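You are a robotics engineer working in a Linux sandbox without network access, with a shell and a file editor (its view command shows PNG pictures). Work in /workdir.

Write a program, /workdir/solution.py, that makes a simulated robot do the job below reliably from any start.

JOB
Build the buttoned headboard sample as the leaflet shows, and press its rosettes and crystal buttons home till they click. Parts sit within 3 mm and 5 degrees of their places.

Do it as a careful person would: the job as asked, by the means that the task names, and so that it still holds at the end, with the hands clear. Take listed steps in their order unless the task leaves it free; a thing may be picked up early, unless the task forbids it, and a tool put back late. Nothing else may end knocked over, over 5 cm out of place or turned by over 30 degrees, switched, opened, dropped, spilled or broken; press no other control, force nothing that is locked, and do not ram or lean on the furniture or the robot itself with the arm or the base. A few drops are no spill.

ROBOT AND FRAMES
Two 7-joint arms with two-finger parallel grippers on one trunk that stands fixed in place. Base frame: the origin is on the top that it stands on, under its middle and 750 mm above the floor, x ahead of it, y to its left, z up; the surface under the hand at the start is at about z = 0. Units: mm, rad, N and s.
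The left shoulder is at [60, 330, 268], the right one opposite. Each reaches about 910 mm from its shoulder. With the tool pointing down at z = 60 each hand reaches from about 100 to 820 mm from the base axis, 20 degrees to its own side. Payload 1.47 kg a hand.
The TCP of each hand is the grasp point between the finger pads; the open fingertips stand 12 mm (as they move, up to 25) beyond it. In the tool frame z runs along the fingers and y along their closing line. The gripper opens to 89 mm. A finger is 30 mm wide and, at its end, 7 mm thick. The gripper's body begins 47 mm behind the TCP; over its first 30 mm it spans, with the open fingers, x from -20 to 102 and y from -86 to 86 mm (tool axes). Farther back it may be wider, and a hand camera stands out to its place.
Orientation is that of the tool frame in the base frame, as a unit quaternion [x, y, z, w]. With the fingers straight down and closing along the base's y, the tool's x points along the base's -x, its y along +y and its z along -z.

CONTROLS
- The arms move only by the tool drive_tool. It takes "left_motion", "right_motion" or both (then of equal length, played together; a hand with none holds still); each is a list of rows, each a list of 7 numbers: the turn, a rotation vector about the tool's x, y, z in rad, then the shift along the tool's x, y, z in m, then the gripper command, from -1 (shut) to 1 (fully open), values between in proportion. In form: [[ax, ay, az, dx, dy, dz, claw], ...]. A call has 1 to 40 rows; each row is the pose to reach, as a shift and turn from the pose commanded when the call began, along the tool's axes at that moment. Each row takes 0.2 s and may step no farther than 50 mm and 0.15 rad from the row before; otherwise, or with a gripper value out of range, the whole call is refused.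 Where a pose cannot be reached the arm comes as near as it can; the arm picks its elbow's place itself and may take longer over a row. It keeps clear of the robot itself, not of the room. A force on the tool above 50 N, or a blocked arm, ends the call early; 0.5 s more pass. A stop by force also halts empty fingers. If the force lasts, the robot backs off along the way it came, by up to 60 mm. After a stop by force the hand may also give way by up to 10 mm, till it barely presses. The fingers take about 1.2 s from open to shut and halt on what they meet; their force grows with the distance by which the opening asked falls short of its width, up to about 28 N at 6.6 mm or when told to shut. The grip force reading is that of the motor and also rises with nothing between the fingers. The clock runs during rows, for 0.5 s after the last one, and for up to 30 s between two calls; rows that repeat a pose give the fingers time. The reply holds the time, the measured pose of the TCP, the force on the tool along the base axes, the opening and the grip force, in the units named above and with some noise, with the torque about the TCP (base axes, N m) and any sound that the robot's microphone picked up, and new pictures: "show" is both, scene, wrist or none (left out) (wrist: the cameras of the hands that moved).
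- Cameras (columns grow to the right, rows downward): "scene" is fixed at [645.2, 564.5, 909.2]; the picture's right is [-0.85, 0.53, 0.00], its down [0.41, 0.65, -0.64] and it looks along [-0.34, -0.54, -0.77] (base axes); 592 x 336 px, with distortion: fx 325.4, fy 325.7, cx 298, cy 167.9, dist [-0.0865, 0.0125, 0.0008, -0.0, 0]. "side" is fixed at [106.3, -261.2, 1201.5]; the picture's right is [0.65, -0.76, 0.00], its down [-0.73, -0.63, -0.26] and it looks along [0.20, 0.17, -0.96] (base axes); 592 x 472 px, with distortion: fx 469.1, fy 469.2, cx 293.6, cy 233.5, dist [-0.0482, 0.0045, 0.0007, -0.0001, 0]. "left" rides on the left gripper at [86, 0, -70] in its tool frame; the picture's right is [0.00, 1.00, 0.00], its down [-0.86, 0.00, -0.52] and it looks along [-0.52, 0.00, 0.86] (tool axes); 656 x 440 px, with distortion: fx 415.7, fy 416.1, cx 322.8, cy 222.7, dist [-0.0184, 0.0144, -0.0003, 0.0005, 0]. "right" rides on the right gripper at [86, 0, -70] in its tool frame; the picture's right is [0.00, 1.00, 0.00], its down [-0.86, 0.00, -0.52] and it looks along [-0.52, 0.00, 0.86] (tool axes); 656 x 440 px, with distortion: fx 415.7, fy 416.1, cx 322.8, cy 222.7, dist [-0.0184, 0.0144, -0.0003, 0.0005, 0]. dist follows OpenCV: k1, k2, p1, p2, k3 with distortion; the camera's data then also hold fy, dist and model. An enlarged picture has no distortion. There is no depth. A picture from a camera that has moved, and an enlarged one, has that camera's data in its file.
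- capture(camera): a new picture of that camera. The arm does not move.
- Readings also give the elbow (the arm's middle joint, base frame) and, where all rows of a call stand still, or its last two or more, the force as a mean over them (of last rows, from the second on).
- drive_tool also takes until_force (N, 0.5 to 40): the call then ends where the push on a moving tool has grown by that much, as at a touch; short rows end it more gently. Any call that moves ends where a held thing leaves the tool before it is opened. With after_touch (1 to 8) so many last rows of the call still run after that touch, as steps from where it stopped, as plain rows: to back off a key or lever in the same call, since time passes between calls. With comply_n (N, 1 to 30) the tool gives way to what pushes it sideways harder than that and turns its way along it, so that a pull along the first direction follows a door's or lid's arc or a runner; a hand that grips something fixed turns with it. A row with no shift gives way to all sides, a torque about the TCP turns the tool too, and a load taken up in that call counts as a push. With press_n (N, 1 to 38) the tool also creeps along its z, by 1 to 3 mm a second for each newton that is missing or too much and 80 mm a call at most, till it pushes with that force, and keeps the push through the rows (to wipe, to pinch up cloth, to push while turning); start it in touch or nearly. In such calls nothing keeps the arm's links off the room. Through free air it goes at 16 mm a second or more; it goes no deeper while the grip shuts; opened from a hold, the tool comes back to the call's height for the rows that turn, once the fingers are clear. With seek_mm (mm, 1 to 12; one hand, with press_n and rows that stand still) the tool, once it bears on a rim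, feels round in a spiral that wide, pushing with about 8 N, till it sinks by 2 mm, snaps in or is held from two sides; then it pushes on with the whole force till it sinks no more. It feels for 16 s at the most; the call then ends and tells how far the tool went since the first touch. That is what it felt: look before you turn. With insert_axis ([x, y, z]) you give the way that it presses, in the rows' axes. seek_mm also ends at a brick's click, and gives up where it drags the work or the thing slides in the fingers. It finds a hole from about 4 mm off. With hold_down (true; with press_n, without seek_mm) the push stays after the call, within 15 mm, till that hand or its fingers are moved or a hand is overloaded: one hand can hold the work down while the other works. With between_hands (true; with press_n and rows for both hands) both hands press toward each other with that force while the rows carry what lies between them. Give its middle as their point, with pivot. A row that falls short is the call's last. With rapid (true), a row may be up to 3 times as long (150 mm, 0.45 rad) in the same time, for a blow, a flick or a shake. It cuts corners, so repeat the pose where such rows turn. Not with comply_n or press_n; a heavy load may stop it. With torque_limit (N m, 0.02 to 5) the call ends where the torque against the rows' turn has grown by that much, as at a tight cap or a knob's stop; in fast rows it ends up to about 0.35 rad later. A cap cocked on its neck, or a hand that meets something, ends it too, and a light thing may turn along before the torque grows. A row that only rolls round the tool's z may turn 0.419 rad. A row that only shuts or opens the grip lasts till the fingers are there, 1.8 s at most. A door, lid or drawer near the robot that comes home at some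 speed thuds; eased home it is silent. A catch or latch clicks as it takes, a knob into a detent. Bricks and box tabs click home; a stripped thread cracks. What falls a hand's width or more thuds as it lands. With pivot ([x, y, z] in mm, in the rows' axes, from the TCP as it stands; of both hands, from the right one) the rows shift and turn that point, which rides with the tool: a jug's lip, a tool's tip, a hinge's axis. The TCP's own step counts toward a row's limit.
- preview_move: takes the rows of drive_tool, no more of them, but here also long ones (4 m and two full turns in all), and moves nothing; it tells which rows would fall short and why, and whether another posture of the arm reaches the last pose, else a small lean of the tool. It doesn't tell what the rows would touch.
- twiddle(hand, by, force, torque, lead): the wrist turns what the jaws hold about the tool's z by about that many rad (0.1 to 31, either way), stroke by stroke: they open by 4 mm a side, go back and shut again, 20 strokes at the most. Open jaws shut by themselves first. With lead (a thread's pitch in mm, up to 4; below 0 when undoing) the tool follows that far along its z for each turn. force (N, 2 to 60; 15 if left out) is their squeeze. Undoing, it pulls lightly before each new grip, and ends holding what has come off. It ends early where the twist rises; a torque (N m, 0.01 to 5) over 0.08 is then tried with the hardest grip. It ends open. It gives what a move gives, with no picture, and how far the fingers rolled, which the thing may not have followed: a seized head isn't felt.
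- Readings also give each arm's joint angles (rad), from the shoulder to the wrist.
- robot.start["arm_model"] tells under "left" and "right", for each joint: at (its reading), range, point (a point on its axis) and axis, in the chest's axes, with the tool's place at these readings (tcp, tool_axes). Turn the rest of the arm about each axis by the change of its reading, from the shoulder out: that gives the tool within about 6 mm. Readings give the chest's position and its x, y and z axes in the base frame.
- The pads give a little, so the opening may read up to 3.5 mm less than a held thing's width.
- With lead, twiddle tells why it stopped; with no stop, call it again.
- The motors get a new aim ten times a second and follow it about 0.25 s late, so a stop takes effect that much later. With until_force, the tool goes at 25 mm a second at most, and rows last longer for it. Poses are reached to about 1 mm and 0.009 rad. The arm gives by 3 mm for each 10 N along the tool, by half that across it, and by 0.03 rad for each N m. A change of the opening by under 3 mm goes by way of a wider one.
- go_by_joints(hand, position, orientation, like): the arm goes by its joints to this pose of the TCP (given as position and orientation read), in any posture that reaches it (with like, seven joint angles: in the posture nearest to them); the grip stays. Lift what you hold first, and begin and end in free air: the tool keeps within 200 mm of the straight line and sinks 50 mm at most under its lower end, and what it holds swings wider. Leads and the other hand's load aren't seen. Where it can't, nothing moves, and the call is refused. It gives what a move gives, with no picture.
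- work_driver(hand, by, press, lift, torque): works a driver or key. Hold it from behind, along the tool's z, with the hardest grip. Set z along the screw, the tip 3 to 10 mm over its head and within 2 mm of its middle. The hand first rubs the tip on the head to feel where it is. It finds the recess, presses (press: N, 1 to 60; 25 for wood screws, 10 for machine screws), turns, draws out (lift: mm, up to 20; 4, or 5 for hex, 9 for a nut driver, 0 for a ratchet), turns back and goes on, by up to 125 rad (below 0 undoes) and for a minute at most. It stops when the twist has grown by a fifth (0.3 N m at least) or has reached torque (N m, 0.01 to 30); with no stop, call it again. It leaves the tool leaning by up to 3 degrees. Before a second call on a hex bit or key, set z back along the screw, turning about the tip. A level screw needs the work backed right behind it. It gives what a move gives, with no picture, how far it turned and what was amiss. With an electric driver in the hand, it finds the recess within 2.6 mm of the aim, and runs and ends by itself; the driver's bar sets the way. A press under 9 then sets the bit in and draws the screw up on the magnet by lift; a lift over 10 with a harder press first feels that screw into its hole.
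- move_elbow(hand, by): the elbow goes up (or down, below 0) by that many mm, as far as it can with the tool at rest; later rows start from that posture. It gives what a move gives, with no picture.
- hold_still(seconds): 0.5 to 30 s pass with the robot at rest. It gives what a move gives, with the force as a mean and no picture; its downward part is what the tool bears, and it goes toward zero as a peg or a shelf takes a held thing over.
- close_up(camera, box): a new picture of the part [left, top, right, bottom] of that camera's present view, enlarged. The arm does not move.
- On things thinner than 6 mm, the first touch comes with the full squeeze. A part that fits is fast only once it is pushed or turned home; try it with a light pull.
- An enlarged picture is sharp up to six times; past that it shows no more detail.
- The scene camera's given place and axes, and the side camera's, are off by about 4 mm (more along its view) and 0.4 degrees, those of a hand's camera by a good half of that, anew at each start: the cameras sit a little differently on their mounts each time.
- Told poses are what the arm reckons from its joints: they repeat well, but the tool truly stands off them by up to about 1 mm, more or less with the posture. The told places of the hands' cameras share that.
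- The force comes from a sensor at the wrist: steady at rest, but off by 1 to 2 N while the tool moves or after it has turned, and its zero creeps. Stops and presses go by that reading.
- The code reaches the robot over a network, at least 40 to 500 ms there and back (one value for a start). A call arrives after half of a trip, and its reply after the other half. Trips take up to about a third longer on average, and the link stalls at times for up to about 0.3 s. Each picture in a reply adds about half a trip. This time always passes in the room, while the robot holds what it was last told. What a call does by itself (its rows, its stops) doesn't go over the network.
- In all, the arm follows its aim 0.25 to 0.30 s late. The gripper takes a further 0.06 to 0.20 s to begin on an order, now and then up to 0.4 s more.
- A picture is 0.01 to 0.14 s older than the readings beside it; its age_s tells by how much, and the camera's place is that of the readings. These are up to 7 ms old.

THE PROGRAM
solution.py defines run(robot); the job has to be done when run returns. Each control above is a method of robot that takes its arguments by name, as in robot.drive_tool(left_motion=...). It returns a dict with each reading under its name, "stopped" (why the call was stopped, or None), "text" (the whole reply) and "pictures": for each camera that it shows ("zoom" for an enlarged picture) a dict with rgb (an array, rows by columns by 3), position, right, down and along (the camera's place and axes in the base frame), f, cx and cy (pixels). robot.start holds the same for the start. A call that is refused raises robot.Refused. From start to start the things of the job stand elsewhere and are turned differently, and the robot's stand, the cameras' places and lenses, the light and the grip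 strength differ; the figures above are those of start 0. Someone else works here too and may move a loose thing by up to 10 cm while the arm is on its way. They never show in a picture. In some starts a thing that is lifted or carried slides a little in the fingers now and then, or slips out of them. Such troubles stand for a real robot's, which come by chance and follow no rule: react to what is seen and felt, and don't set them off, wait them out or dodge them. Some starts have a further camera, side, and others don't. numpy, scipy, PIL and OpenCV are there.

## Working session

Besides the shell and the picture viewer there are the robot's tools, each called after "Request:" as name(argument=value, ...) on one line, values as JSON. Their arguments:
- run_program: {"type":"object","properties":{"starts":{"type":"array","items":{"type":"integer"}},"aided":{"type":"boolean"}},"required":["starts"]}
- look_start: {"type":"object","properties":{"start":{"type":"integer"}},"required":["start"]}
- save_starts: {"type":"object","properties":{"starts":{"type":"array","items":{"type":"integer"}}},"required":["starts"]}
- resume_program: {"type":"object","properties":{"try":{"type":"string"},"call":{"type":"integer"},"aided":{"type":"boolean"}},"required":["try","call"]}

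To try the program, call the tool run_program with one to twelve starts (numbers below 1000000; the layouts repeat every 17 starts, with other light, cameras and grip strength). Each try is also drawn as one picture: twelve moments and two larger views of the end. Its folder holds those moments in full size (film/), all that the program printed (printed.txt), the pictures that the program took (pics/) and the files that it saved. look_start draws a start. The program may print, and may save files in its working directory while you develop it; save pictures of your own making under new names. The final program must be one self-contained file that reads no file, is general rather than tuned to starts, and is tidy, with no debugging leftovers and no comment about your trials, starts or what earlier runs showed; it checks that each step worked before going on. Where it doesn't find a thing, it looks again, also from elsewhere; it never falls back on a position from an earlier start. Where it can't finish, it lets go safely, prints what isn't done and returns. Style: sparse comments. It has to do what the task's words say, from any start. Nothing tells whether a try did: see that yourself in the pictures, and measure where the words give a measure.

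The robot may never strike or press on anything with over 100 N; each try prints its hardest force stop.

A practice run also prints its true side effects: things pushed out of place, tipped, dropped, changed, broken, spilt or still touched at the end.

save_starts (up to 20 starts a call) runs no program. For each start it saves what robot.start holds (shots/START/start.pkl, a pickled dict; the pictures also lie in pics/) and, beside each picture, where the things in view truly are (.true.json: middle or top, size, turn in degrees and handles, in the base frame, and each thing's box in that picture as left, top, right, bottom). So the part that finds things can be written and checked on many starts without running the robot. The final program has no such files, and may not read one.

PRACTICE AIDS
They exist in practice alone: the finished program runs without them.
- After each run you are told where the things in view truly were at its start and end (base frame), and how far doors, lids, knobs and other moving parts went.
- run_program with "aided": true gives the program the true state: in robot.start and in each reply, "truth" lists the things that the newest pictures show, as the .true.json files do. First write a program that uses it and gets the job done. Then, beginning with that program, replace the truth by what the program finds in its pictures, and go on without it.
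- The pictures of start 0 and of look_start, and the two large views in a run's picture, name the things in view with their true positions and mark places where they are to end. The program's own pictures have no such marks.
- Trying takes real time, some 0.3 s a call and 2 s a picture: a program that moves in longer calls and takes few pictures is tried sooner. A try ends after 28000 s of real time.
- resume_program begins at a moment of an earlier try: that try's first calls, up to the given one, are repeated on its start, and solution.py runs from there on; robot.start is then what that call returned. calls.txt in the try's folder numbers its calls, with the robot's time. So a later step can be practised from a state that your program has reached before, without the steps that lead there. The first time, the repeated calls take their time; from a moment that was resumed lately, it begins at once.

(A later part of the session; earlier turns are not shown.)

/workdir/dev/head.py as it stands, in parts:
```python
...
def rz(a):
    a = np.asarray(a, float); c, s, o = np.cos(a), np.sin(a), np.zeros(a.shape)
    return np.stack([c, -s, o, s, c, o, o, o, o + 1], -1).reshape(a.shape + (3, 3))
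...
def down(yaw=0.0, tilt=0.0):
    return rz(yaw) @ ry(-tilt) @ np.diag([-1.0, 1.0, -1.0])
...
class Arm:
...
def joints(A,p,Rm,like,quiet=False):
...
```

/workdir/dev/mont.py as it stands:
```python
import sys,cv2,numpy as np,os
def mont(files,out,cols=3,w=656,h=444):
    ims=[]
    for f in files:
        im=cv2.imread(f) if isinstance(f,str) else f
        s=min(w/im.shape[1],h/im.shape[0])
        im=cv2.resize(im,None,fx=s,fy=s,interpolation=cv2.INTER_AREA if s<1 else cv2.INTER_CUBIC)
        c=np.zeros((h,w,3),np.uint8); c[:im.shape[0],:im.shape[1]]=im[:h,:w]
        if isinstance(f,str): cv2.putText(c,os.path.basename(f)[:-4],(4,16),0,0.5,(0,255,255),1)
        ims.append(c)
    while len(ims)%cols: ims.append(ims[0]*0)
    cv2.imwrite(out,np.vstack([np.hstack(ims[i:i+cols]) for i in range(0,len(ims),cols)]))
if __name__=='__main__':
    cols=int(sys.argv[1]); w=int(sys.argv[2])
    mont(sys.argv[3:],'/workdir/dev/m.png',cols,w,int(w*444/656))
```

Request:
run_program(starts=[3,12,15,2], aided=true)

```text
start 3: the program ran to its end; ended at 38 s after 25 calls; force stops 0; side effects: none; picture: runs/006_start3/film.png
truly, at the start (base frame, mm): plywood backboard middle [390.0, 145.0, 24.0], turned -88.0 degrees; short stile middle [399.0, -83.0, 9.0], turned 0.0 degrees; long rail middle [348.0, -336.0, 9.0], turned 13.0 degrees; short stile middle [404.0, -136.0, 9.0], turned 180.0 degrees; long rail middle [341.0, -215.0, 9.0], turned -176.0 degrees; pink velvet pad middle [320.0, 400.0, 13.0], turned 1.0 degrees; teal velvet pad middle [46.0, 472.0, 13.0], turned -177.0 degrees; teal velvet pad middle [403.0, 422.0, 13.0], turned 5.0 degrees; pink velvet pad middle [571.0, 518.0, 13.0], turned 170.0 degrees; corner rosette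 middle [223.0, 364.0, 9.0], turned 43.0 degrees; corner rosette middle [482.0, 511.0, 9.0], turned 37.0 degrees; corner rosette middle [483.0, 370.0, 9.0], turned 127.0 degrees; corner rosette middle [244.0, 511.0, 9.0], turned -2.0 degrees; crystal stud button middle [160.0, 393.0, 25.0], turned -52.0 degrees; crystal stud button middle [148.0, 176.0, 25.0], turned 40.0 degrees; crystal stud button middle [230.0, 196.0, 31.0], turned 90.0 degrees
truly, at the end (base frame, mm): plywood backboard middle [390.0, 145.0, 24.0], turned -88.0 degrees; short stile middle [399.0, -83.0, 9.0], turned 0.0 degrees; long rail middle [348.0, -336.0, 9.0], turned 13.0 degrees; short stile middle [404.0, -136.0, 9.0], turned 180.0 degrees; long rail middle [341.0, -215.0, 9.0], turned -176.0 degrees; pink velvet pad middle [320.0, 400.0, 13.0], turned 1.0 degrees; teal velvet pad middle [46.0, 472.0, 13.0], turned -177.0 degrees; teal velvet pad middle [403.0, 422.0, 13.0], turned 5.0 degrees; pink velvet pad middle [571.0, 518.0, 13.0], turned 170.0 degrees; corner rosette middle [223.0, 364.0, 9.0], turned 43.0 degrees; corner rosette middle [482.0, 511.0, 9.0], turned 37.0 degrees; corner rosette middle [483.0, 370.0, 9.0], turned 127.0 degrees; corner rosette middle [244.0, 511.0, 9.0], turned -2.0 degrees; crystal stud button middle [160.0, 393.0, 25.0], turned -52.0 degrees; crystal stud button middle [148.0, 176.0, 25.0], turned 40.0 degrees; crystal stud button middle [230.0, 196.0, 31.0], turned 90.0 degrees

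start 12: the program ran to its end; ended at 39 s after 25 calls; force stops 0; side effects: none; picture: runs/006_start12/film.png
truly, at the start (base frame, mm): plywood backboard middle [465.0, -6.0, 24.0], turned -85.0 degrees; short stile middle [435.0, -194.0, 9.0], turned 1.0 degrees; long rail middle [415.0, -324.0, 9.0], turned -2.0 degrees; short stile middle [312.0, -262.0, 9.0], turned 2.0 degrees; long rail middle [414.0, -442.0, 9.0], turned -170.0 degrees; pink velvet pad middle [365.0, 257.0, 13.0], turned 5.0 degrees; teal velvet pad middle [280.0, 275.0, 13.0], turned 0.0 degrees; teal velvet pad middle [457.0, 248.0, 13.0], turned -3.0 degrees; pink velvet pad middle [541.0, 275.0, 13.0], turned 0.0 degrees; corner rosette middle [739.0, 268.0, 9.0], turned 83.0 degrees; corner rosette middle [660.0, 402.0, 9.0], turned -103.0 degrees; corner rosette middle [178.0, 361.0, 9.0], turned 86.0 degrees; corner rosette middle [560.0, 459.0, 9.0], turned 54.0 degrees; crystal stud button middle [131.0, 206.0, 25.0], turned 159.0 degrees; crystal stud button middle [313.0, 100.0, 15.0], turned 8.0 degrees; crystal stud button middle [217.0, 42.0, 25.0], turned 20.0 degrees
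truly, at the end (base frame, mm): plywood backboard middle [465.0, -6.0, 24.0], turned -85.0 degrees; short stile middle [435.0, -194.0, 9.0], turned 1.0 degrees; long rail middle [415.0, -324.0, 9.0], turned -2.0 degrees; short stile middle [312.0, -262.0, 9.0], turned 2.0 degrees; long rail middle [414.0, -442.0, 9.0], turned -170.0 degrees; pink velvet pad middle [365.0, 257.0, 13.0], turned 5.0 degrees; teal velvet pad middle [280.0, 275.0, 13.0], turned 0.0 degrees; teal velvet pad middle [457.0, 248.0, 13.0], turned -3.0 degrees; pink velvet pad middle [541.0, 275.0, 13.0], turned 0.0 degrees; corner rosette middle [739.0, 268.0, 9.0], turned 83.0 degrees; corner rosette middle [660.0, 402.0, 9.0], turned -103.0 degrees; corner rosette middle [178.0, 361.0, 9.0], turned 86.0 degrees; corner rosette middle [560.0, 459.0, 9.0], turned 54.0 degrees; crystal stud button middle [131.0, 206.0, 25.0], turned 159.0 degrees; crystal stud button middle [313.0, 100.0, 15.0], turned 8.0 degrees; crystal stud button middle [217.0, 42.0, 25.0], turned 20.0 degrees

start 15: the program ran to its end; ended at 39 s after 25 calls; force stops 0; side effects: none; picture: runs/006_start15/film.png
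truly, at the start (base frame, mm): plywood backboard middle [402.0, -45.0, 24.0], turned -91.0 degrees; short stile middle [384.0, -238.0, 9.0], turned 0.0 degrees; long rail middle [434.0, -549.0, 9.0], turned 157.0 degrees; short stile middle [521.0, -331.0, 9.0], turned 11.0 degrees; long rail middle [375.0, -440.0, 9.0], turned -2.0 degrees; pink velvet pad middle [310.0, 207.0, 13.0], turned -5.0 degrees; teal velvet pad middle [230.0, 225.0, 13.0], turned 0.0 degrees; teal velvet pad middle [438.0, 222.0, 13.0], turned -1.0 degrees; pink velvet pad middle [315.0, 427.0, 13.0], turned -96.0 degrees; corner rosette middle [187.0, 379.0, 9.0], turned -30.0 degrees; corner rosette middle [52.0, 139.0, 9.0], turned 161.0 degrees; corner rosette middle [624.0, 342.0, 9.0], turned 111.0 degrees; corner rosette middle [547.0, 353.0, 9.0], turned 37.0 degrees; crystal stud button middle [106.0, 125.0, 25.0], turned -89.0 degrees; crystal stud button middle [145.0, -181.0, 25.0], turned -126.0 degrees; crystal stud button middle [141.0, -253.0, 25.0], turned -14.0 degrees
truly, at the end (base frame, mm): plywood backboard middle [402.0, -45.0, 24.0], turned -91.0 degrees; short stile middle [384.0, -238.0, 9.0], turned 0.0 degrees; long rail middle [434.0, -549.0, 9.0], turned 157.0 degrees; short stile middle [521.0, -331.0, 9.0], turned 11.0 degrees; long rail middle [375.0, -440.0, 9.0], turned -2.0 degrees; pink velvet pad middle [310.0, 207.0, 13.0], turned -5.0 degrees; teal velvet pad middle [230.0, 225.0, 13.0], turned 0.0 degrees; teal velvet pad middle [438.0, 222.0, 13.0], turned -1.0 degrees; pink velvet pad middle [315.0, 427.0, 13.0], turned -96.0 degrees; corner rosette middle [187.0, 379.0, 9.0], turned -30.0 degrees; corner rosette middle [52.0, 139.0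, 9.0], turned 161.0 degrees; corner rosette middle [624.0, 342.0, 9.0], turned 111.0 degrees; corner rosette middle [547.0, 353.0, 9.0], turned 37.0 degrees; crystal stud button middle [106.0, 125.0, 25.0], turned -89.0 degrees; crystal stud button middle [145.0, -181.0, 25.0], turned -126.0 degrees; crystal stud button middle [141.0, -253.0, 25.0], turned -14.0 degrees

start 2: the program ran to its end; ended at 40 s after 25 calls; force stops 0; side effects: none; picture: runs/006_start2/film.png
truly, at the start (base frame, mm): plywood backboard middle [373.0, 238.0, 24.0], turned -91.0 degrees; short stile middle [345.0, 55.0, 9.0], turned 0.0 degrees; long rail middle [320.0, -71.0, 9.0], turned 0.0 degrees; short stile middle [404.0, -245.0, 9.0], turned -160.0 degrees; long rail middle [295.0, -123.0, 9.0], turned -1.0 degrees; pink velvet pad middle [288.0, 519.0, 13.0], turned -77.0 degrees; teal velvet pad middle [49.0, 457.0, 13.0], turned -72.0 degrees; teal velvet pad middle [461.0, 745.0, 13.0], turned -77.0 degrees; pink velvet pad middle [439.0, 504.0, 13.0], turned -180.0 degrees; corner rosette middle [277.0, 660.0, 9.0], turned -124.0 degrees; corner rosette middle [601.0, 599.0, 9.0], turned -14.0 degrees; corner rosette middle [249.0, 775.0, 9.0], turned 23.0 degrees; corner rosette middle [533.0, 552.0, 9.0], turned -117.0 degrees; crystal stud button middle [49.0, 551.0, 25.0], turned 25.0 degrees; crystal stud button middle [200.0, 430.0, 25.0], turned -52.0 degrees; crystal stud button middle [205.0, 231.0, 23.0], turned -19.0 degrees
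truly, at the end (base frame, mm): plywood backboard middle [373.0, 238.0, 24.0], turned -91.0 degrees; short stile middle [345.0, 55.0, 9.0], turned 0.0 degrees; long rail middle [320.0, -71.0, 9.0], turned 0.0 degrees; short stile middle [404.0, -245.0, 9.0], turned -160.0 degrees; long rail middle [295.0, -123.0, 9.0], turned -1.0 degrees; pink velvet pad middle [288.0, 519.0, 13.0], turned -77.0 degrees; teal velvet pad middle [49.0, 457.0, 13.0], turned -72.0 degrees; teal velvet pad middle [461.0, 745.0, 13.0], turned -77.0 degrees; pink velvet pad middle [439.0, 504.0, 13.0], turned -180.0 degrees; corner rosette middle [277.0, 660.0, 9.0], turned -124.0 degrees; corner rosette middle [601.0, 599.0, 9.0], turned -14.0 degrees; corner rosette middle [249.0, 775.0, 9.0], turned 23.0 degrees; corner rosette middle [533.0, 552.0, 9.0], turned -117.0 degrees; crystal stud button middle [49.0, 551.0, 25.0], turned 25.0 degrees; crystal stud button middle [200.0, 430.0, 25.0], turned -52.0 degrees; crystal stud button middle [205.0, 231.0, 23.0], turned -19.0 degrees
```

```bash
cd /workdir; ls runs; python3 dev/mont.py 4 490 $(ls runs/*_start3/pics/*.png | grep -v 000_)
```

```text
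002_start0
003_start0
004_start0
005_start0
006_start12
006_start15
006_start2
006_start3
```

View /workdir/dev/m.png

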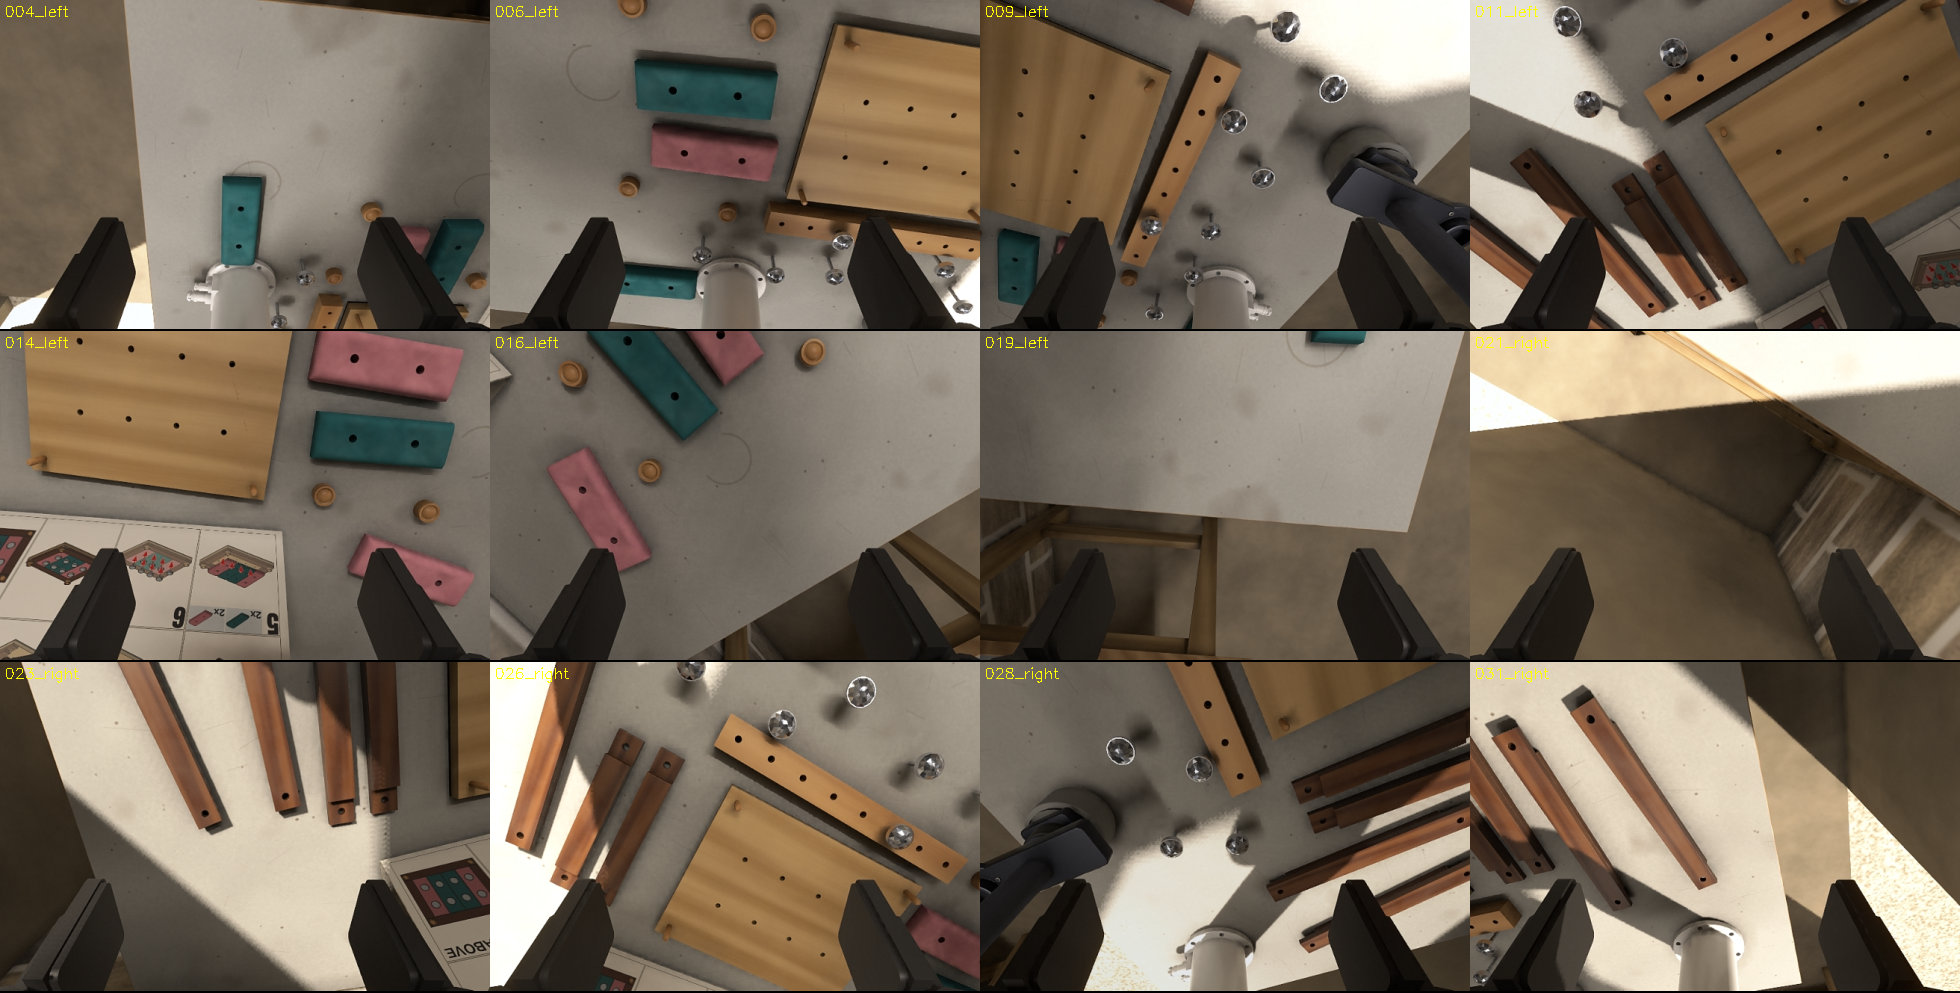

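```bash
cd /workdir; df -h . | tail -1; cat >> dev/head.py <<'E'
def tip(w):
    y=35.465-(89-w)/2; return 12+np.sqrt(55**2-y*y)-42.04
def claw(w): return float(np.clip(w/89*2-1,-1,1))
def note(A,o,tag=''):
    A.p=np.array(o[A.n+'_position'],float)
    extra=[l for l in o['text'].split('\n') if not l.startswith(('left','right','chest','clock'))]
    print(tag,o['clock'],A.p,'F',np.array(o[A.n+'_ft_force']),'open',o[A.n+'_opening'],o[A.n+'_finger_force'],o['stopped'] or '',extra or '',[k for k in o if 'sound' in k or 'hear' in k] or '')
    return o
def mv(A,p,g=None,step=45,tag='',pad=0,**kw):
    A.g=A.g if g is None else g
    rows=A.rows([(p,A.R,A.g)],step); rows+=[rows[-1]]*pad
    return note(A,A.r.drive_tool(**{A.n+'_motion':rows},**kw),tag)
def grip(A,g,tag='grip',**kw):
    A.g=g; return note(A,A.r.drive_tool(**{A.n+'_motion':[[0,0,0,0,0,0,g]]},**kw),tag)
def fly(A,p,yaw,like=(n,n,0,n,0,n,n)):
    o=joints(A,p,down(yaw),like,quiet=True); A.p=np.array(o[A.n+'_position'],float)
B=np.array([479.1,-82.85]); BY=0.0108
def on(x,y,z): return np.array([*(B+rz(BY)[:2,:2]@[x,y]),z])
up=np.array([0,0,1.0])
E
cp dev/head.py solution.py; cat >> solution.py <<'E'
def run(robot):
    L=Arm(robot,'left'); R=Arm(robot,'right')
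    fly(L,[330,250,300],0.5)
    for (x,y,a),(u,v,b) in (((442,-285,-3.04),(0,129,0)),((427,-358,9),(0,-129,0)),((436,-424,-1),(99,0,-90)),((434,-528,9),(-99,0,90))):
        a=np.radians(a); b=np.radians(b)+BY; t=tip(32)
        if abs(b)>1: a=a-np.pi; b=-np.pi/2+BY
        elif y<-330: a-=np.pi; b-=np.pi
        fly(R,[x,y,150],a); grip(R,claw(50))
        mv(R,[x,y,t+60],show='wrist'); mv(R,[x,y,t+3],step=20); grip(R,-1.0,show='wrist'); mv(R,[x,y,150],step=30)
        fly(R,on(u,v,150),b); mv(R,on(u,v,t+3+55),show='wrist')
        mv(R,on(u,v,t+3+15),step=5,until_force=6,tag='down',show='wrist')
        grip(R,claw(50)); mv(R,R.p+up*120,show='wrist')
    fly(R,[330,-450,300],-1.5)
    x,y=367.2,298.2; t=tip(28)
    fly(L,[x,y,150],1.0); grip(L,claw(45)); mv(L,[x,y,t+50],show='wrist'); mv(L,[x,y,t+4],step=20); grip(L,-1.0,show='wrist'); mv(L,[x,y,150])
    fly(L,on(-99,129,150),1.0); mv(L,on(-99,129,t+4+60),show='wrist')
    mv(L,on(-99,129,t+4+33),step=3,until_force=4,tag='ros',show='wrist')
    for f in (5,10,15,20,25):
        mv(L,L.p,pad=6,press_n=f,tag='press%d'%f)
    grip(L,claw(45)); mv(L,L.p+up*40,show='wrist'); grip(L,-1.0)
    mv(L,on(-99,129,tip(0)+50),step=3,until_force=4,tag='top')
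    for f in (10,20,30):
        mv(L,L.p,pad=6,press_n=f,tag='press%d'%f)
    mv(L,L.p+up*100,show='wrist')
E
```

```text
/dev/vda        252G  1.5G   80G   2% /
```

Request:
run_program(starts=[0], aided=true)

```text
start 0: the program ran to its end; ended at 113 s after 68 calls; force stops 0; side effects: none; picture: runs/007_start0/film.png
truly, at the start (base frame, mm): plywood backboard middle [479.0, -83.0, 24.0], turned -89.0 degrees; short stile middle [442.0, -285.0, 9.0], turned -3.0 degrees; long rail middle [436.0, -424.0, 9.0], turned -1.0 degrees; short stile middle [427.0, -358.0, 9.0], turned 9.0 degrees; long rail middle [434.0, -528.0, 9.0], turned -171.0 degrees; pink velvet pad middle [347.0, 173.0, 13.0], turned -5.0 degrees; teal velvet pad middle [258.0, 198.0, 13.0], turned -2.0 degrees; teal velvet pad middle [444.0, 176.0, 13.0], turned -4.0 degrees; pink velvet pad middle [552.0, 171.0, 13.0], turned 2.0 degrees; corner rosette middle [367.0, 300.0, 9.0], turned -26.0 degrees; corner rosette middle [633.0, 211.0, 9.0], turned -122.0 degrees; corner rosette middle [450.0, 320.0, 9.0], turned 154.0 degrees; corner rosette middle [222.0, 374.0, 9.0], turned -35.0 degrees; crystal stud button middle [265.0, 74.0, 25.0], turned 54.0 degrees; crystal stud button middle [161.0, -13.0, 25.0], turned 102.0 degrees; crystal stud button middle [184.0, -280.0, 25.0], turned -139.0 degrees
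truly, at the end (base frame, mm): plywood backboard middle [479.0, -83.0, 24.0], turned -89.0 degrees; short stile middle [479.0, 46.0, 27.0], turned 1.0 degrees; long rail middle [579.0, -82.0, 27.0], turned 91.0 degrees; short stile middle [481.0, -212.0, 27.0], turned 0.0 degrees; long rail middle [381.0, -84.0, 27.0], turned -89.0 degrees; pink velvet pad middle [347.0, 173.0, 13.0], turned -5.0 degrees; teal velvet pad middle [258.0, 198.0, 13.0], turned -2.0 degrees; teal velvet pad middle [444.0, 176.0, 13.0], turned -4.0 degrees; pink velvet pad middle [552.0, 171.0, 13.0], turned 2.0 degrees; corner rosette middle [379.0, 45.0, 45.0], turned -19.0 degrees; corner rosette middle [633.0, 211.0, 9.0], turned -122.0 degrees; corner rosette middle [450.0, 320.0, 9.0], turned 154.0 degrees; corner rosette middle [222.0, 374.0, 9.0], turned -35.0 degrees; crystal stud button middle [265.0, 74.0, 25.0], turned 54.0 degrees; crystal stud button middle [161.0, -13.0, 25.0], turned 102.0 degrees; crystal stud button middle [184.0, -280.0, 25.0], turned -139.0 degrees
ped in row 9 (right hand): the force on the tool changed by as much as was asked; the commanded pose now lies on the row's line, as far along as the tool got ["stopped in row 9 (right hand): the force on the tool changed by as much as was asked; the commanded pose now lies on the row's line, as far along as the tool got"] 
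grip 70.5 [379.3 -82.   45. ] F [-0.1  0.3 -0.3] open 50.5 0.1   
 71.7 [379.  -82.5 165. ] F [-0.3 -0.3 -0.4] open 50.5 0.0   
grip 77.7 [367.1 297.5 150.5] F [-0.4  0.3 -0.4] open 44.8 0.1   
 78.7 [366.5 299.3  74.2] F [-0.3  0.2 -0.2] open 44.8 0.1   
 79.9 [366.9 297.7  28.3] F [-0.5  0.3 -0.3] open 44.8 0.1   
grip 81.3 [367.3 297.7  28.6] F [-0.1  0.4 -0.1] open 27.5 27.9   
 82.6 [367.5 297.9 150.2] F [-0.2  0.4 -0.4] open 27.5 28.0   
 86.7 [378.2  43.4  88.8] F [-0.4  0.3 -0.2] open 27.5 28.1   
ros 89.0 [377.9  44.1  72.8] F [-0.8 -0.6 -1. ] open 27.5 27.5 stopped in row 8 (left hand): the force on the tool changed by as much as was asked; the commanded pose now lies on the row's line, as far along as the tool got ["stopped in row 8 (left hand): the force on the tool changed by as much as was asked; the commanded pose now lies on the row's line, as far along as the tool got"] 
press5 91.0 [378.1  43.9  66.7] F [-2.8 -1.   1.3] open 27.5 27.3   
press10 93.0 [377.9  44.1  64.6] F [-5.6  1.8  8.6] open 27.5 27.8  ['heard: snap'] ['heard']
press15 95.0 [378.2  44.3  60.8] F [-8.2  3.9 15.6] open 27.5 28.7   
press20 97.1 [378.3  44.2  60.8] F [-9.9  5.2 20.1] open 27.5 28.0   
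press25 99.1 [378.4  44.2  60.7] F [-12.    7.1  25.3] open 27.5 27.3   
grip 101.2 [378.7  44.   62. ] F [-0.2  0.  -0.1] open 45.1 0.1  ['heard: pop'] ['heard']
 102.0 [378.1  44.9  89.2] F [ 0.   0.  -0.2] open 45.1 0.0   
grip 103.6 [378.2  44.8  89. ] F [0. 0. 0.] open 0.0 22.0   
top 105.4 [379.   45.   78.4] F [0.1 0.3 0.9] open 0.0 22.4 stopped in row 5 (left hand): the force on the tool changed by as much as was asked; the commanded pose now lies on the row's line, as far along as the tool got ['heard: snap', "stopped in row 5 (left hand): the force on the tool changed by as much as was asked; the commanded pose now lies on the row's line, as far along as the tool got"] ['heard']
press10 107.4 [379.1  44.9  78.3] F [-3.5  3.2  9.9] open 0.0 21.9   
press20 109.4 [379.2  44.8  78.2] F [-5.3  5.  17.4] open 0.0 21.7   
press30 111.4 [379.5  44.7  78.1] F [-9.2  8.5 28.5] open 0.0 22.0   
 112.6 [378.4  45.2 164.7] F [-0.1 -0.1  0.2] open 0.0 22.2
```

```bash
cd /workdir; cat runs/007_start0/printed.txt | cut -c1-220 | head -42
```

```text
grip 5.9 [ 441.9 -285.2  150.1] F [0.1 0.1 0. ] open 50.0 0.1   
 6.9 [ 442.3 -285.3   84.4] F [0.4 0.1 0. ] open 50.0 0.1   
 8.1 [ 441.5 -284.8   27.6] F [ 0.  -0.1  0.2] open 50.0 0.0   
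grip 9.5 [ 441.4 -284.8   27.5] F [0.2 0.  1.6] open 32.1 27.9   
 11.2 [ 441.8 -284.9  149.7] F [-0.1  0.  -0.3] open 32.1 27.8   
 15.4 [477.5  47.3  82.4] F [-0.1  0.  -1.2] open 32.1 27.7   
down 16.8 [477.6  46.5  71.6] F [-0.4  0.3 -0.9] open 32.1 27.6 stopped in row 4 (right hand): the force on the tool changed by as much as was asked; the commanded pose now lies on the row's line, as far along as the too
grip 18.2 [478.4  47.5  73. ] F [0.1 0.  0.1] open 50.5 0.0   
 19.5 [477.3  46.9 191.7] F [ 0.1  0.1 -0.5] open 50.5 0.1   
grip 23.5 [ 427.7 -358.   150.2] F [ 0.   0.2 -0.1] open 50.5 0.1   
 24.5 [ 426.6 -357.5   84.5] F [-0.3 -0.1 -0.2] open 50.5 0.1   
 25.8 [ 426.6 -358.1   28. ] F [0.  0.1 0. ] open 50.5 0.0   
grip 27.2 [ 426.6 -358.1   27.6] F [0.2 0.5 1.2] open 32.1 28.3   
 29.6 [ 427.  -358.5  149.8] F [-0.2  0.3 -0.8] open 32.1 28.5   
 33.6 [ 481.2 -210.9   82.1] F [-0.2  0.2 -0.9] open 32.1 28.2   
down 35.2 [ 481.  -211.3   72.8] F [-0.5 -0.4 -0.4] open 32.1 27.8 stopped in row 4 (right hand): the force on the tool changed by as much as was asked; the commanded pose now lies on the row's line, as far along as the 
grip 36.4 [ 481.3 -211.1   73. ] F [0.2 0.  0. ] open 50.5 0.0   
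 37.6 [ 480.8 -210.6  192.7] F [-0.3  0.2  0.1] open 50.5 0.1   
grip 40.0 [ 436.6 -424.   149.9] F [0.1 0.  0.1] open 50.5 0.2   
 41.0 [ 434.6 -424.    84.4] F [ 0.2 -0.2  0.5] open 50.5 0.1   
 42.2 [ 436.8 -424.4   27.3] F [0.2 0.  0. ] open 50.5 0.1   
grip 43.6 [ 436.6 -424.5   27.7] F [0.3 0.1 0.2] open 32.1 27.9   
 45.3 [ 435.4 -423.6  150.1] F [ 0.  -0.1 -1. ] open 32.1 28.1   
 49.7 [577.6 -80.3  82. ] F [ 0.2  0.  -0.7] open 32.1 27.6   
down 52.3 [578.3 -81.5  45.4] F [-0.8  0.1  0.4] open 32.1 27.5 stopped in row 8 (right hand): the force on the tool changed by as much as was asked; the commanded pose now lies on the row's line, as far along as the too
grip 53.5 [578.3 -81.5  45.4] F [-0.2  0.1  0. ] open 50.5 0.0   
 54.7 [577.9 -81.9 165.2] F [-0.5  0.  -0.2] open 50.5 0.1   
grip 57.1 [ 434.3 -527.7  149.7] F [ 0.   0.  -0.1] open 50.5 0.0   
 58.1 [ 433.7 -528.3   85. ] F [-0.3  0.4 -0.2] open 50.5 0.0   
 59.4 [ 434.7 -528.1   26.8] F [-0.2 -0.1  0. ] open 50.5 0.0   
grip 60.8 [ 434.6 -528.1   26.9] F [0.2 0.1 0.3] open 32.1 28.4   
 62.4 [ 432.9 -528.1  150.1] F [-0.1  0.1 -0.9] open 32.1 27.6   
 65.7 [380.  -84.2  83.3] F [ 0.2  0.2 -0.7] open 32.1 27.7   
down 68.4 [380.1 -83.6  44.9] F [-0.4  0.   0.3] open 32.1 27.3 stopped in row 9 (right hand): the force on the tool changed by as much as was asked; the commanded pose now lies on the row's line, as far along as the too
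grip 70.5 [379.3 -82.   45. ] F [-0.1  0.3 -0.3] open 50.5 0.1   
 71.7 [379.  -82.5 165. ] F [-0.3 -0.3 -0.4] open 50.5 0.0   
grip 77.7 [367.1 297.5 150.5] F [-0.4  0.3 -0.4] open 44.8 0.1   
 78.7 [366.5 299.3  74.2] F [-0.3  0.2 -0.2] open 44.8 0.1   
 79.9 [366.9 297.7  28.3] F [-0.5  0.3 -0.3] open 44.8 0.1   
grip 81.3 [367.3 297.7  28.6] F [-0.1  0.4 -0.1] open 27.5 27.9   
 82.6 [367.5 297.9 150.2] F [-0.2  0.4 -0.4] open 27.5 28.0   
 86.7 [378.2  43.4  88.8] F [-0.4  0.3 -0.2] open 27.5 28.1   
```

```bash
cd /workdir/runs/007_start0/pics; ls *.png | tr '\n' ' '; f=($(ls *.png | grep -v 000_)); python3 /workdir/dev/mont.py 4 490 ${f[0]} ${f[1]} ${f[2]} ${f[4]} ${f[12]} ${f[13]} ${f[14]} ${f[20]} ${f[21]} ${f[22]} ${f[23]} ${f[25]}
```

```text
000_left.png 000_right.png 000_scene.png 000_side.png 005_right.png 007_right.png 011_right.png 012_right.png 015_right.png 019_right.png 021_right.png 025_right.png 026_right.png 029_right.png 032_right.png 035_right.png 039_right.png 040_right.png 043_right.png 046_right.png 049_right.png 053_right.png 054_right.png 057_right.png 062_left.png 064_left.png 068_left.png 070_left.png 079_left.png 087_left.png 
```

View /workdir/dev/m.png

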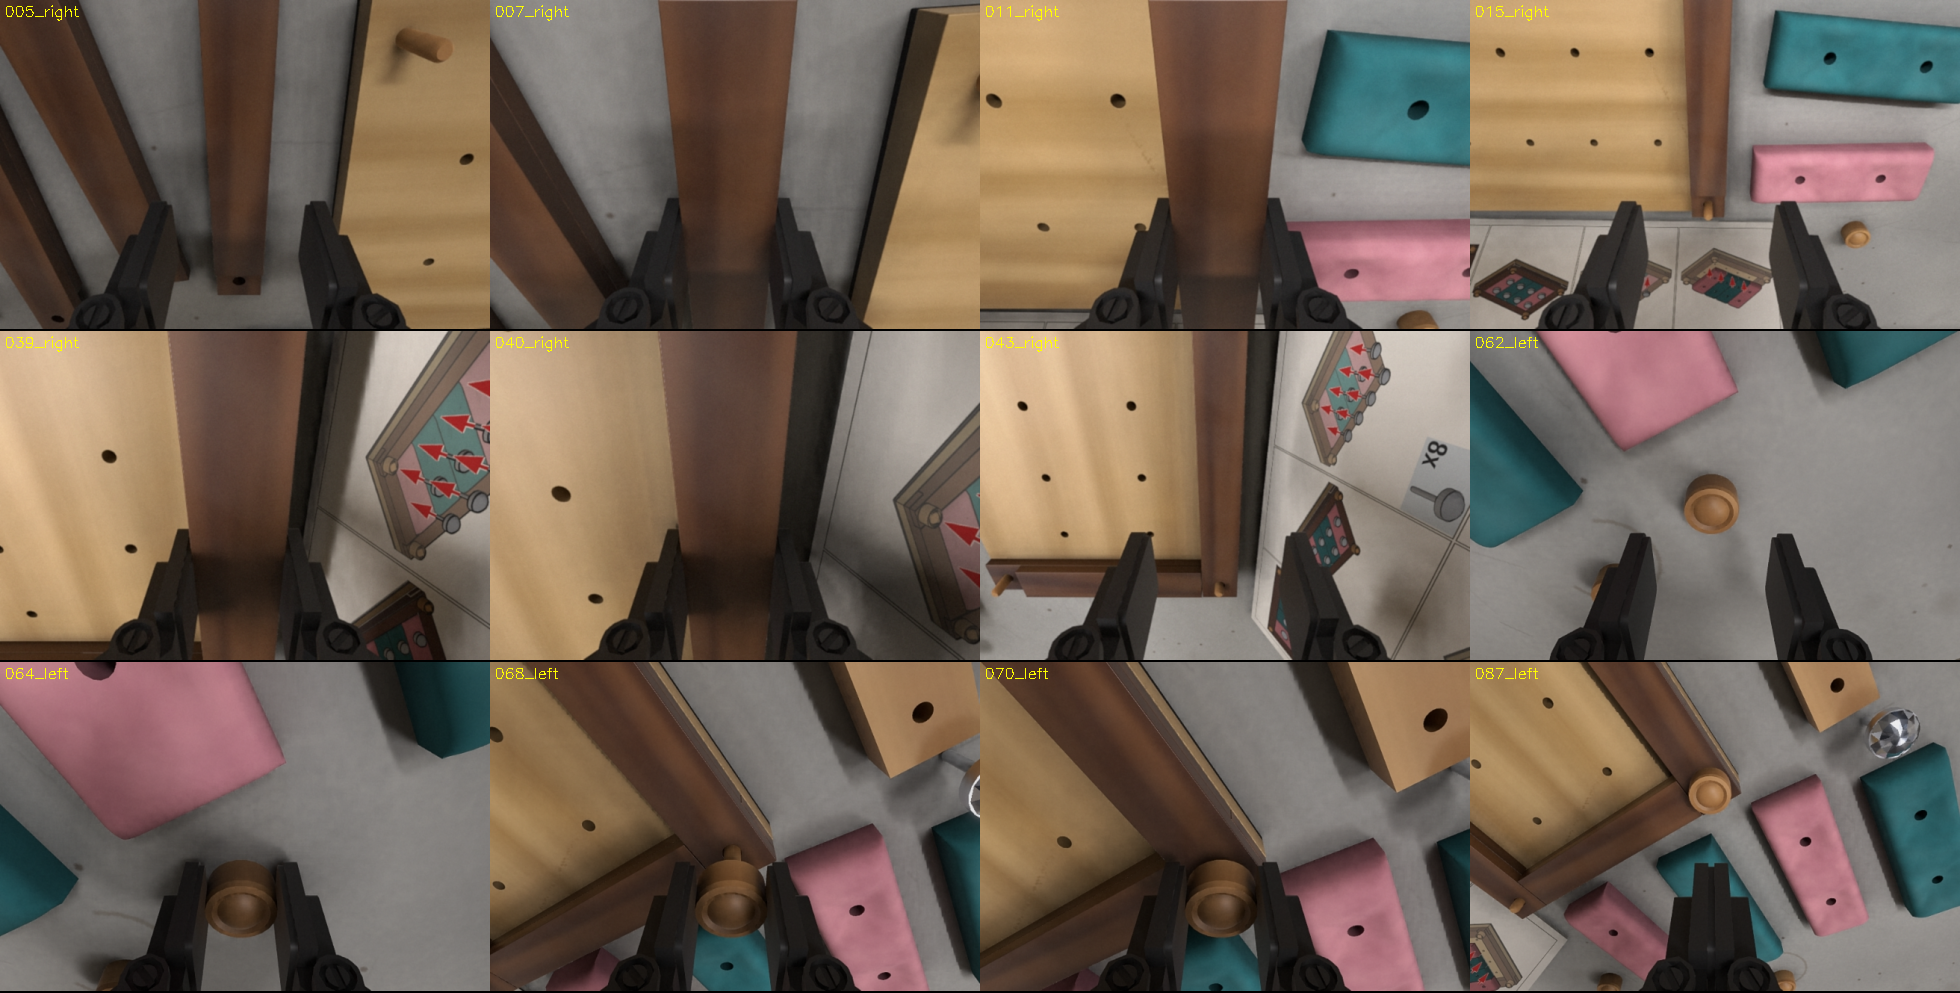

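```bash
cd /workdir; cat >> dev/head.py <<'E'
def settle(A,p,k=3,tag='settle'):
    for i in range(k):
        o=A.r.drive_tool(**{A.n+'_motion':[[0,0,0,*map(float,A.R.T@(p-A.p)/1000),A.g]]})
        A.p=np.array(o[A.n+'_position'],float); print('  ',tag,A.p-p,np.array(Rot.from_matrix(Rot.from_quat(o[A.n+'_orientation']).as_matrix()@A.R.T).as_rotvec())*1000)
def zoom(robot,h,P,half):
    c=robot.capture(camera=h)['pictures'][h]
    for X in P:
        d=np.array(X,float)-c['position']; z=d@c['along']
        u=c['cx']+c['f']*(d@c['right'])/z; v=c['cy']+c['f']*(d@c['down'])/z
        try: robot.close_up(camera=h,box=[int(u-half*1.5),int(v-half),int(u+half*1.5),int(v+half)])
        except robot.Refused as e: print(e)
E
sed -i "s/o\['stopped'\] or '',extra or '',\[k for k in o if 'sound' in k or 'hear' in k\] or ''/(o['stopped'] or '')[:60],[e[:200] for e in extra if not e.startswith('stopped in')] or ''/" dev/head.py
cp dev/head.py solution.py; cat >> solution.py <<'E'
def run(robot):
    L=Arm(robot,'left'); R=Arm(robot,'right')
    grip(L,1.0)
    joints(L,[552,380,70],down(-np.pi/2+2*np.pi*0,0.8),[n,n,0,n,n,n,n]); zoom(robot,'left',[[552,250,12]],70)
    joints(L,[420,330,170],down(1.5),[n,n,0,n,0,n,n])
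    for (x,y,a),v in (((347.0,172.9,-5),85.0),((552,171,2),-85.0),((444,176,-4),28.4),((258,198,-2),-28.25)):
        a=np.radians(a+90); b=np.pi+BY; t=tip(56); h=10
        fly(L,[x,y,150],a); grip(L,claw(72))
        mv(L,[x,y,t+60],show='wrist'); mv(L,[x,y,t+h],step=20); settle(L,np.array([x,y,t+h]),2); grip(L,-1.0,show='wrist'); mv(L,[x,y,150],step=30)
        fly(L,on(0,v,150),b); mv(L,on(0,v,t+h+41),step=30); settle(L,on(0,v,t+h+41)); robot.capture(camera='left')
        mv(L,on(0,v,t+h+17),step=3,until_force=6,tag='down',show='wrist')
        grip(L,claw(66)); mv(L,L.p+up*140,show='wrist')
    x,y=265.3,74.5; t=tip(30)
    fly(L,[x,y,150],1.0); grip(L,claw(45)); mv(L,[x,y,t+70],show='wrist'); mv(L,[x,y,t+35],step=20); settle(L,np.array([x,y,t+35]),2); grip(L,-1.0,show='wrist'); mv(L,[x,y,150])
    fly(L,[380,60,200],1.57)
    joints(R,[380,-130,190],down(np.pi/2,1.0),[n,n,0,n,n,n,n]); zoom(robot,'right',[[380,60,165]],60)
    fly(L,[380,60,200],0.1); zoom(robot,'right',[[380,60,165]],60)
    fly(R,[330,-450,300],-1.5)
    fly(L,on(-38,28.25,150),0.5); mv(L,on(-38,28.25,t+35+50),show='wrist'); settle(L,on(-38,28.25,t+35+50))
    mv(L,on(-38,28.25,t+35),step=3,until_force=4,tag='btn',show='wrist')
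    grip(L,claw(42)); mv(L,L.p+up*40,show='wrist'); grip(L,-1.0)
    mv(L,on(-38,28.25,tip(0)+45),step=3,until_force=4,tag='top')
    for f in (6,10,15,20):
        mv(L,L.p,pad=6,press_n=f,tag='press%d'%f)
    mv(L,L.p+up*100,show='wrist')
E
```

```text
(no output)
```

Request:
resume_program(try="007_start0", call=68, aided=true)

```text
start 0: the program ran to its end; ended at 262 s after 104 calls; force stops 0; side effects: none; picture: runs/008_start0/film.png
truly, at the start (base frame, mm): plywood backboard middle [479.0, -83.0, 24.0], turned -89.0 degrees; short stile middle [442.0, -285.0, 9.0], turned -3.0 degrees; long rail middle [436.0, -424.0, 9.0], turned -1.0 degrees; short stile middle [427.0, -358.0, 9.0], turned 9.0 degrees; long rail middle [434.0, -528.0, 9.0], turned -171.0 degrees; pink velvet pad middle [347.0, 173.0, 13.0], turned -5.0 degrees; teal velvet pad middle [258.0, 198.0, 13.0], turned -2.0 degrees; teal velvet pad middle [444.0, 176.0, 13.0], turned -4.0 degrees; pink velvet pad middle [552.0, 171.0, 13.0], turned 2.0 degrees; corner rosette middle [367.0, 300.0, 9.0], turned -26.0 degrees; corner rosette middle [633.0, 211.0, 9.0], turned -122.0 degrees; corner rosette middle [450.0, 320.0, 9.0], turned 154.0 degrees; corner rosette middle [222.0, 374.0, 9.0], turned -35.0 degrees; crystal stud button middle [265.0, 74.0, 25.0], turned 54.0 degrees; crystal stud button middle [161.0, -13.0, 25.0], turned 102.0 degrees; crystal stud button middle [184.0, -280.0, 25.0], turned -139.0 degrees
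truly, at the end (base frame, mm): plywood backboard middle [479.0, -83.0, 24.0], turned -89.0 degrees; short stile middle [479.0, 46.0, 27.0], turned 1.0 degrees; long rail middle [579.0, -82.0, 27.0], turned 91.0 degrees; short stile middle [481.0, -213.0, 27.0], turned 1.0 degrees; long rail middle [381.0, -84.0, 27.0], turned -89.0 degrees; pink velvet pad middle [478.0, 2.0, 31.0], turned 91.0 degrees; teal velvet pad middle [479.0, -112.0, 31.0], turned 91.0 degrees; teal velvet pad middle [479.0, -54.0, 31.0], turned 91.0 degrees; pink velvet pad middle [480.0, -169.0, 31.0], turned 91.0 degrees; corner rosette middle [379.0, 45.0, 45.0], turned -19.0 degrees; corner rosette middle [633.0, 211.0, 9.0], turned -122.0 degrees; corner rosette middle [450.0, 320.0, 9.0], turned 154.0 degrees; corner rosette middle [222.0, 374.0, 9.0], turned -35.0 degrees; crystal stud button middle [441.0, -55.0, 31.0], turned 26.0 degrees; crystal stud button middle [161.0, -13.0, 25.0], turned 102.0 degrees; crystal stud button middle [184.0, -280.0, 25.0], turned -139.0 degrees
 190.5 [478.2 -54.  200.1] F [-0.1  0.1 -0.3] open 65.9 0.1  
grip 194.3 [257.9 197.9 150.5] F [ 0.  -0.2  0.1] open 72.1 0.0  
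 195.3 [258.2 197.8  81.1] F [-0.4 -0.1  0. ] open 72.1 0.0  
 196.6 [258.2 198.   31.8] F [-0.1  0.   0. ] open 72.1 0.2  
   settle [0.   0.1  0.41] [ 0.05  2.83 -1.86]
   settle [ 0.2  -0.1  -0.49] [ 0.05  2.83 -1.86]
grip 200.2 [258.3 197.8  31.2] F [ 0.1 -0.2  0.3] open 55.9 27.0  
 201.6 [257.2 198.5 149.3] F [-0.2 -0.1 -0.3] open 55.9 27.4  
 205.7 [ 480.3 -110.4   74. ] F [-0.2  0.3 -0.3] open 55.9 26.6  
   settle [-0.71 -0.4  -0.49] [ 0.   0.  -2.8]
   settle [-0.01  0.4   0.21] [ 0.   0.  -2.8]
   settle [-0.11  0.3   0.21] [ 0.   0.  -2.8]
down 210.2 [ 480.1 -111.7   61. ] F [-0.5  0.5  0.6] open 55.9 26.7 stopped in row 7 (left hand): the force on the tool changed  
grip 211.4 [ 480.2 -111.7   62. ] F [0.  0.4 1.6] open 65.9 0.0  
 212.8 [ 479.1 -111.4  200.4] F [-0.1 -0.1 -0.7] open 65.9 0.1  
grip 217.2 [265.6  74.4 150.1] F [-0.1 -0.7  0.4] open 44.8 0.1  
 218.2 [265.   74.9  94.7] F [ 0.  -0.1  0.2] open 44.8 0.0  
 219.3 [265.8  74.2  59.3] F [ 0.1 -0.5  0.5] open 44.8 0.0  
   settle [-0.5   0.2  -0.04] [-4.47 -0.16  0.61]
   settle [ 0.3  -0.4   0.16] [-4.47 -0.16  0.61]
grip 222.3 [265.6  74.1  59.8] F [ 0.1 -0.4  0.5] open 29.7 27.7  
 223.6 [265.   74.8 150.9] F [-0.1 -0.5  0.4] open 29.7 27.6  
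joints [ 380 -130  190] [ 0.03  0.29 -0.16  2.37 -1.93 -1.16 -2.62] -> [ 0.    0.29 -0.13  2.37 -1.93 -1.16 -2.62] 229.6 None
 238.8 [441.  -54.5 110.4] F [ 0.2 -0.2  0.3] open 29.7 27.5  
   settle [-0.3   0.91  0.16] [-0.99  3.87  3.05]
   settle [ 0.   -0.69 -0.84] [-0.99  3.87  3.05]
   settle [-0.1  -0.29  0.16] [-0.99  3.87  3.05]
btn 245.1 [441.2 -55.   67.6] F [ 1.  -0.5  1.2] open 29.7 27.6 stopped in row 17 (left hand): the force on the tool changed 
grip 246.4 [440.5 -54.4  67.8] F [ 0.2  0.2 -0.2] open 42.4 0.0  
 247.3 [440.5 -54.5 107.9] F [-0.2  0.2  0. ] open 42.4 0.0  
grip 248.8 [440.6 -54.5 107.8] F [0.2 0.  0. ] open 0.0 22.3  
top 251.7 [441.  -55.3  79.5] F [-0.4  0.3  0.9] open 0.0 23.0 stopped in row 12 (left hand): the force on the tool changed ['heard: snap']
press6 253.7 [440.9 -55.4  79.4] F [-0.5  0.8  5. ] open 0.0 22.5  
press10 255.8 [441.  -55.5  79.4] F [-2.7  3.1 10.6] open 0.0 22.0  
press15 257.8 [441.  -55.6  79.4] F [-4.3  4.9 14.2] open 0.0 22.1  
press20 259.8 [441.1 -55.7  79.4] F [-6.6  7.4 19.8] open 0.0 22.0  
 261.8 [441.6 -55.6 168.1] F [-0.1  0.   0. ] open 0.0 23.1
```

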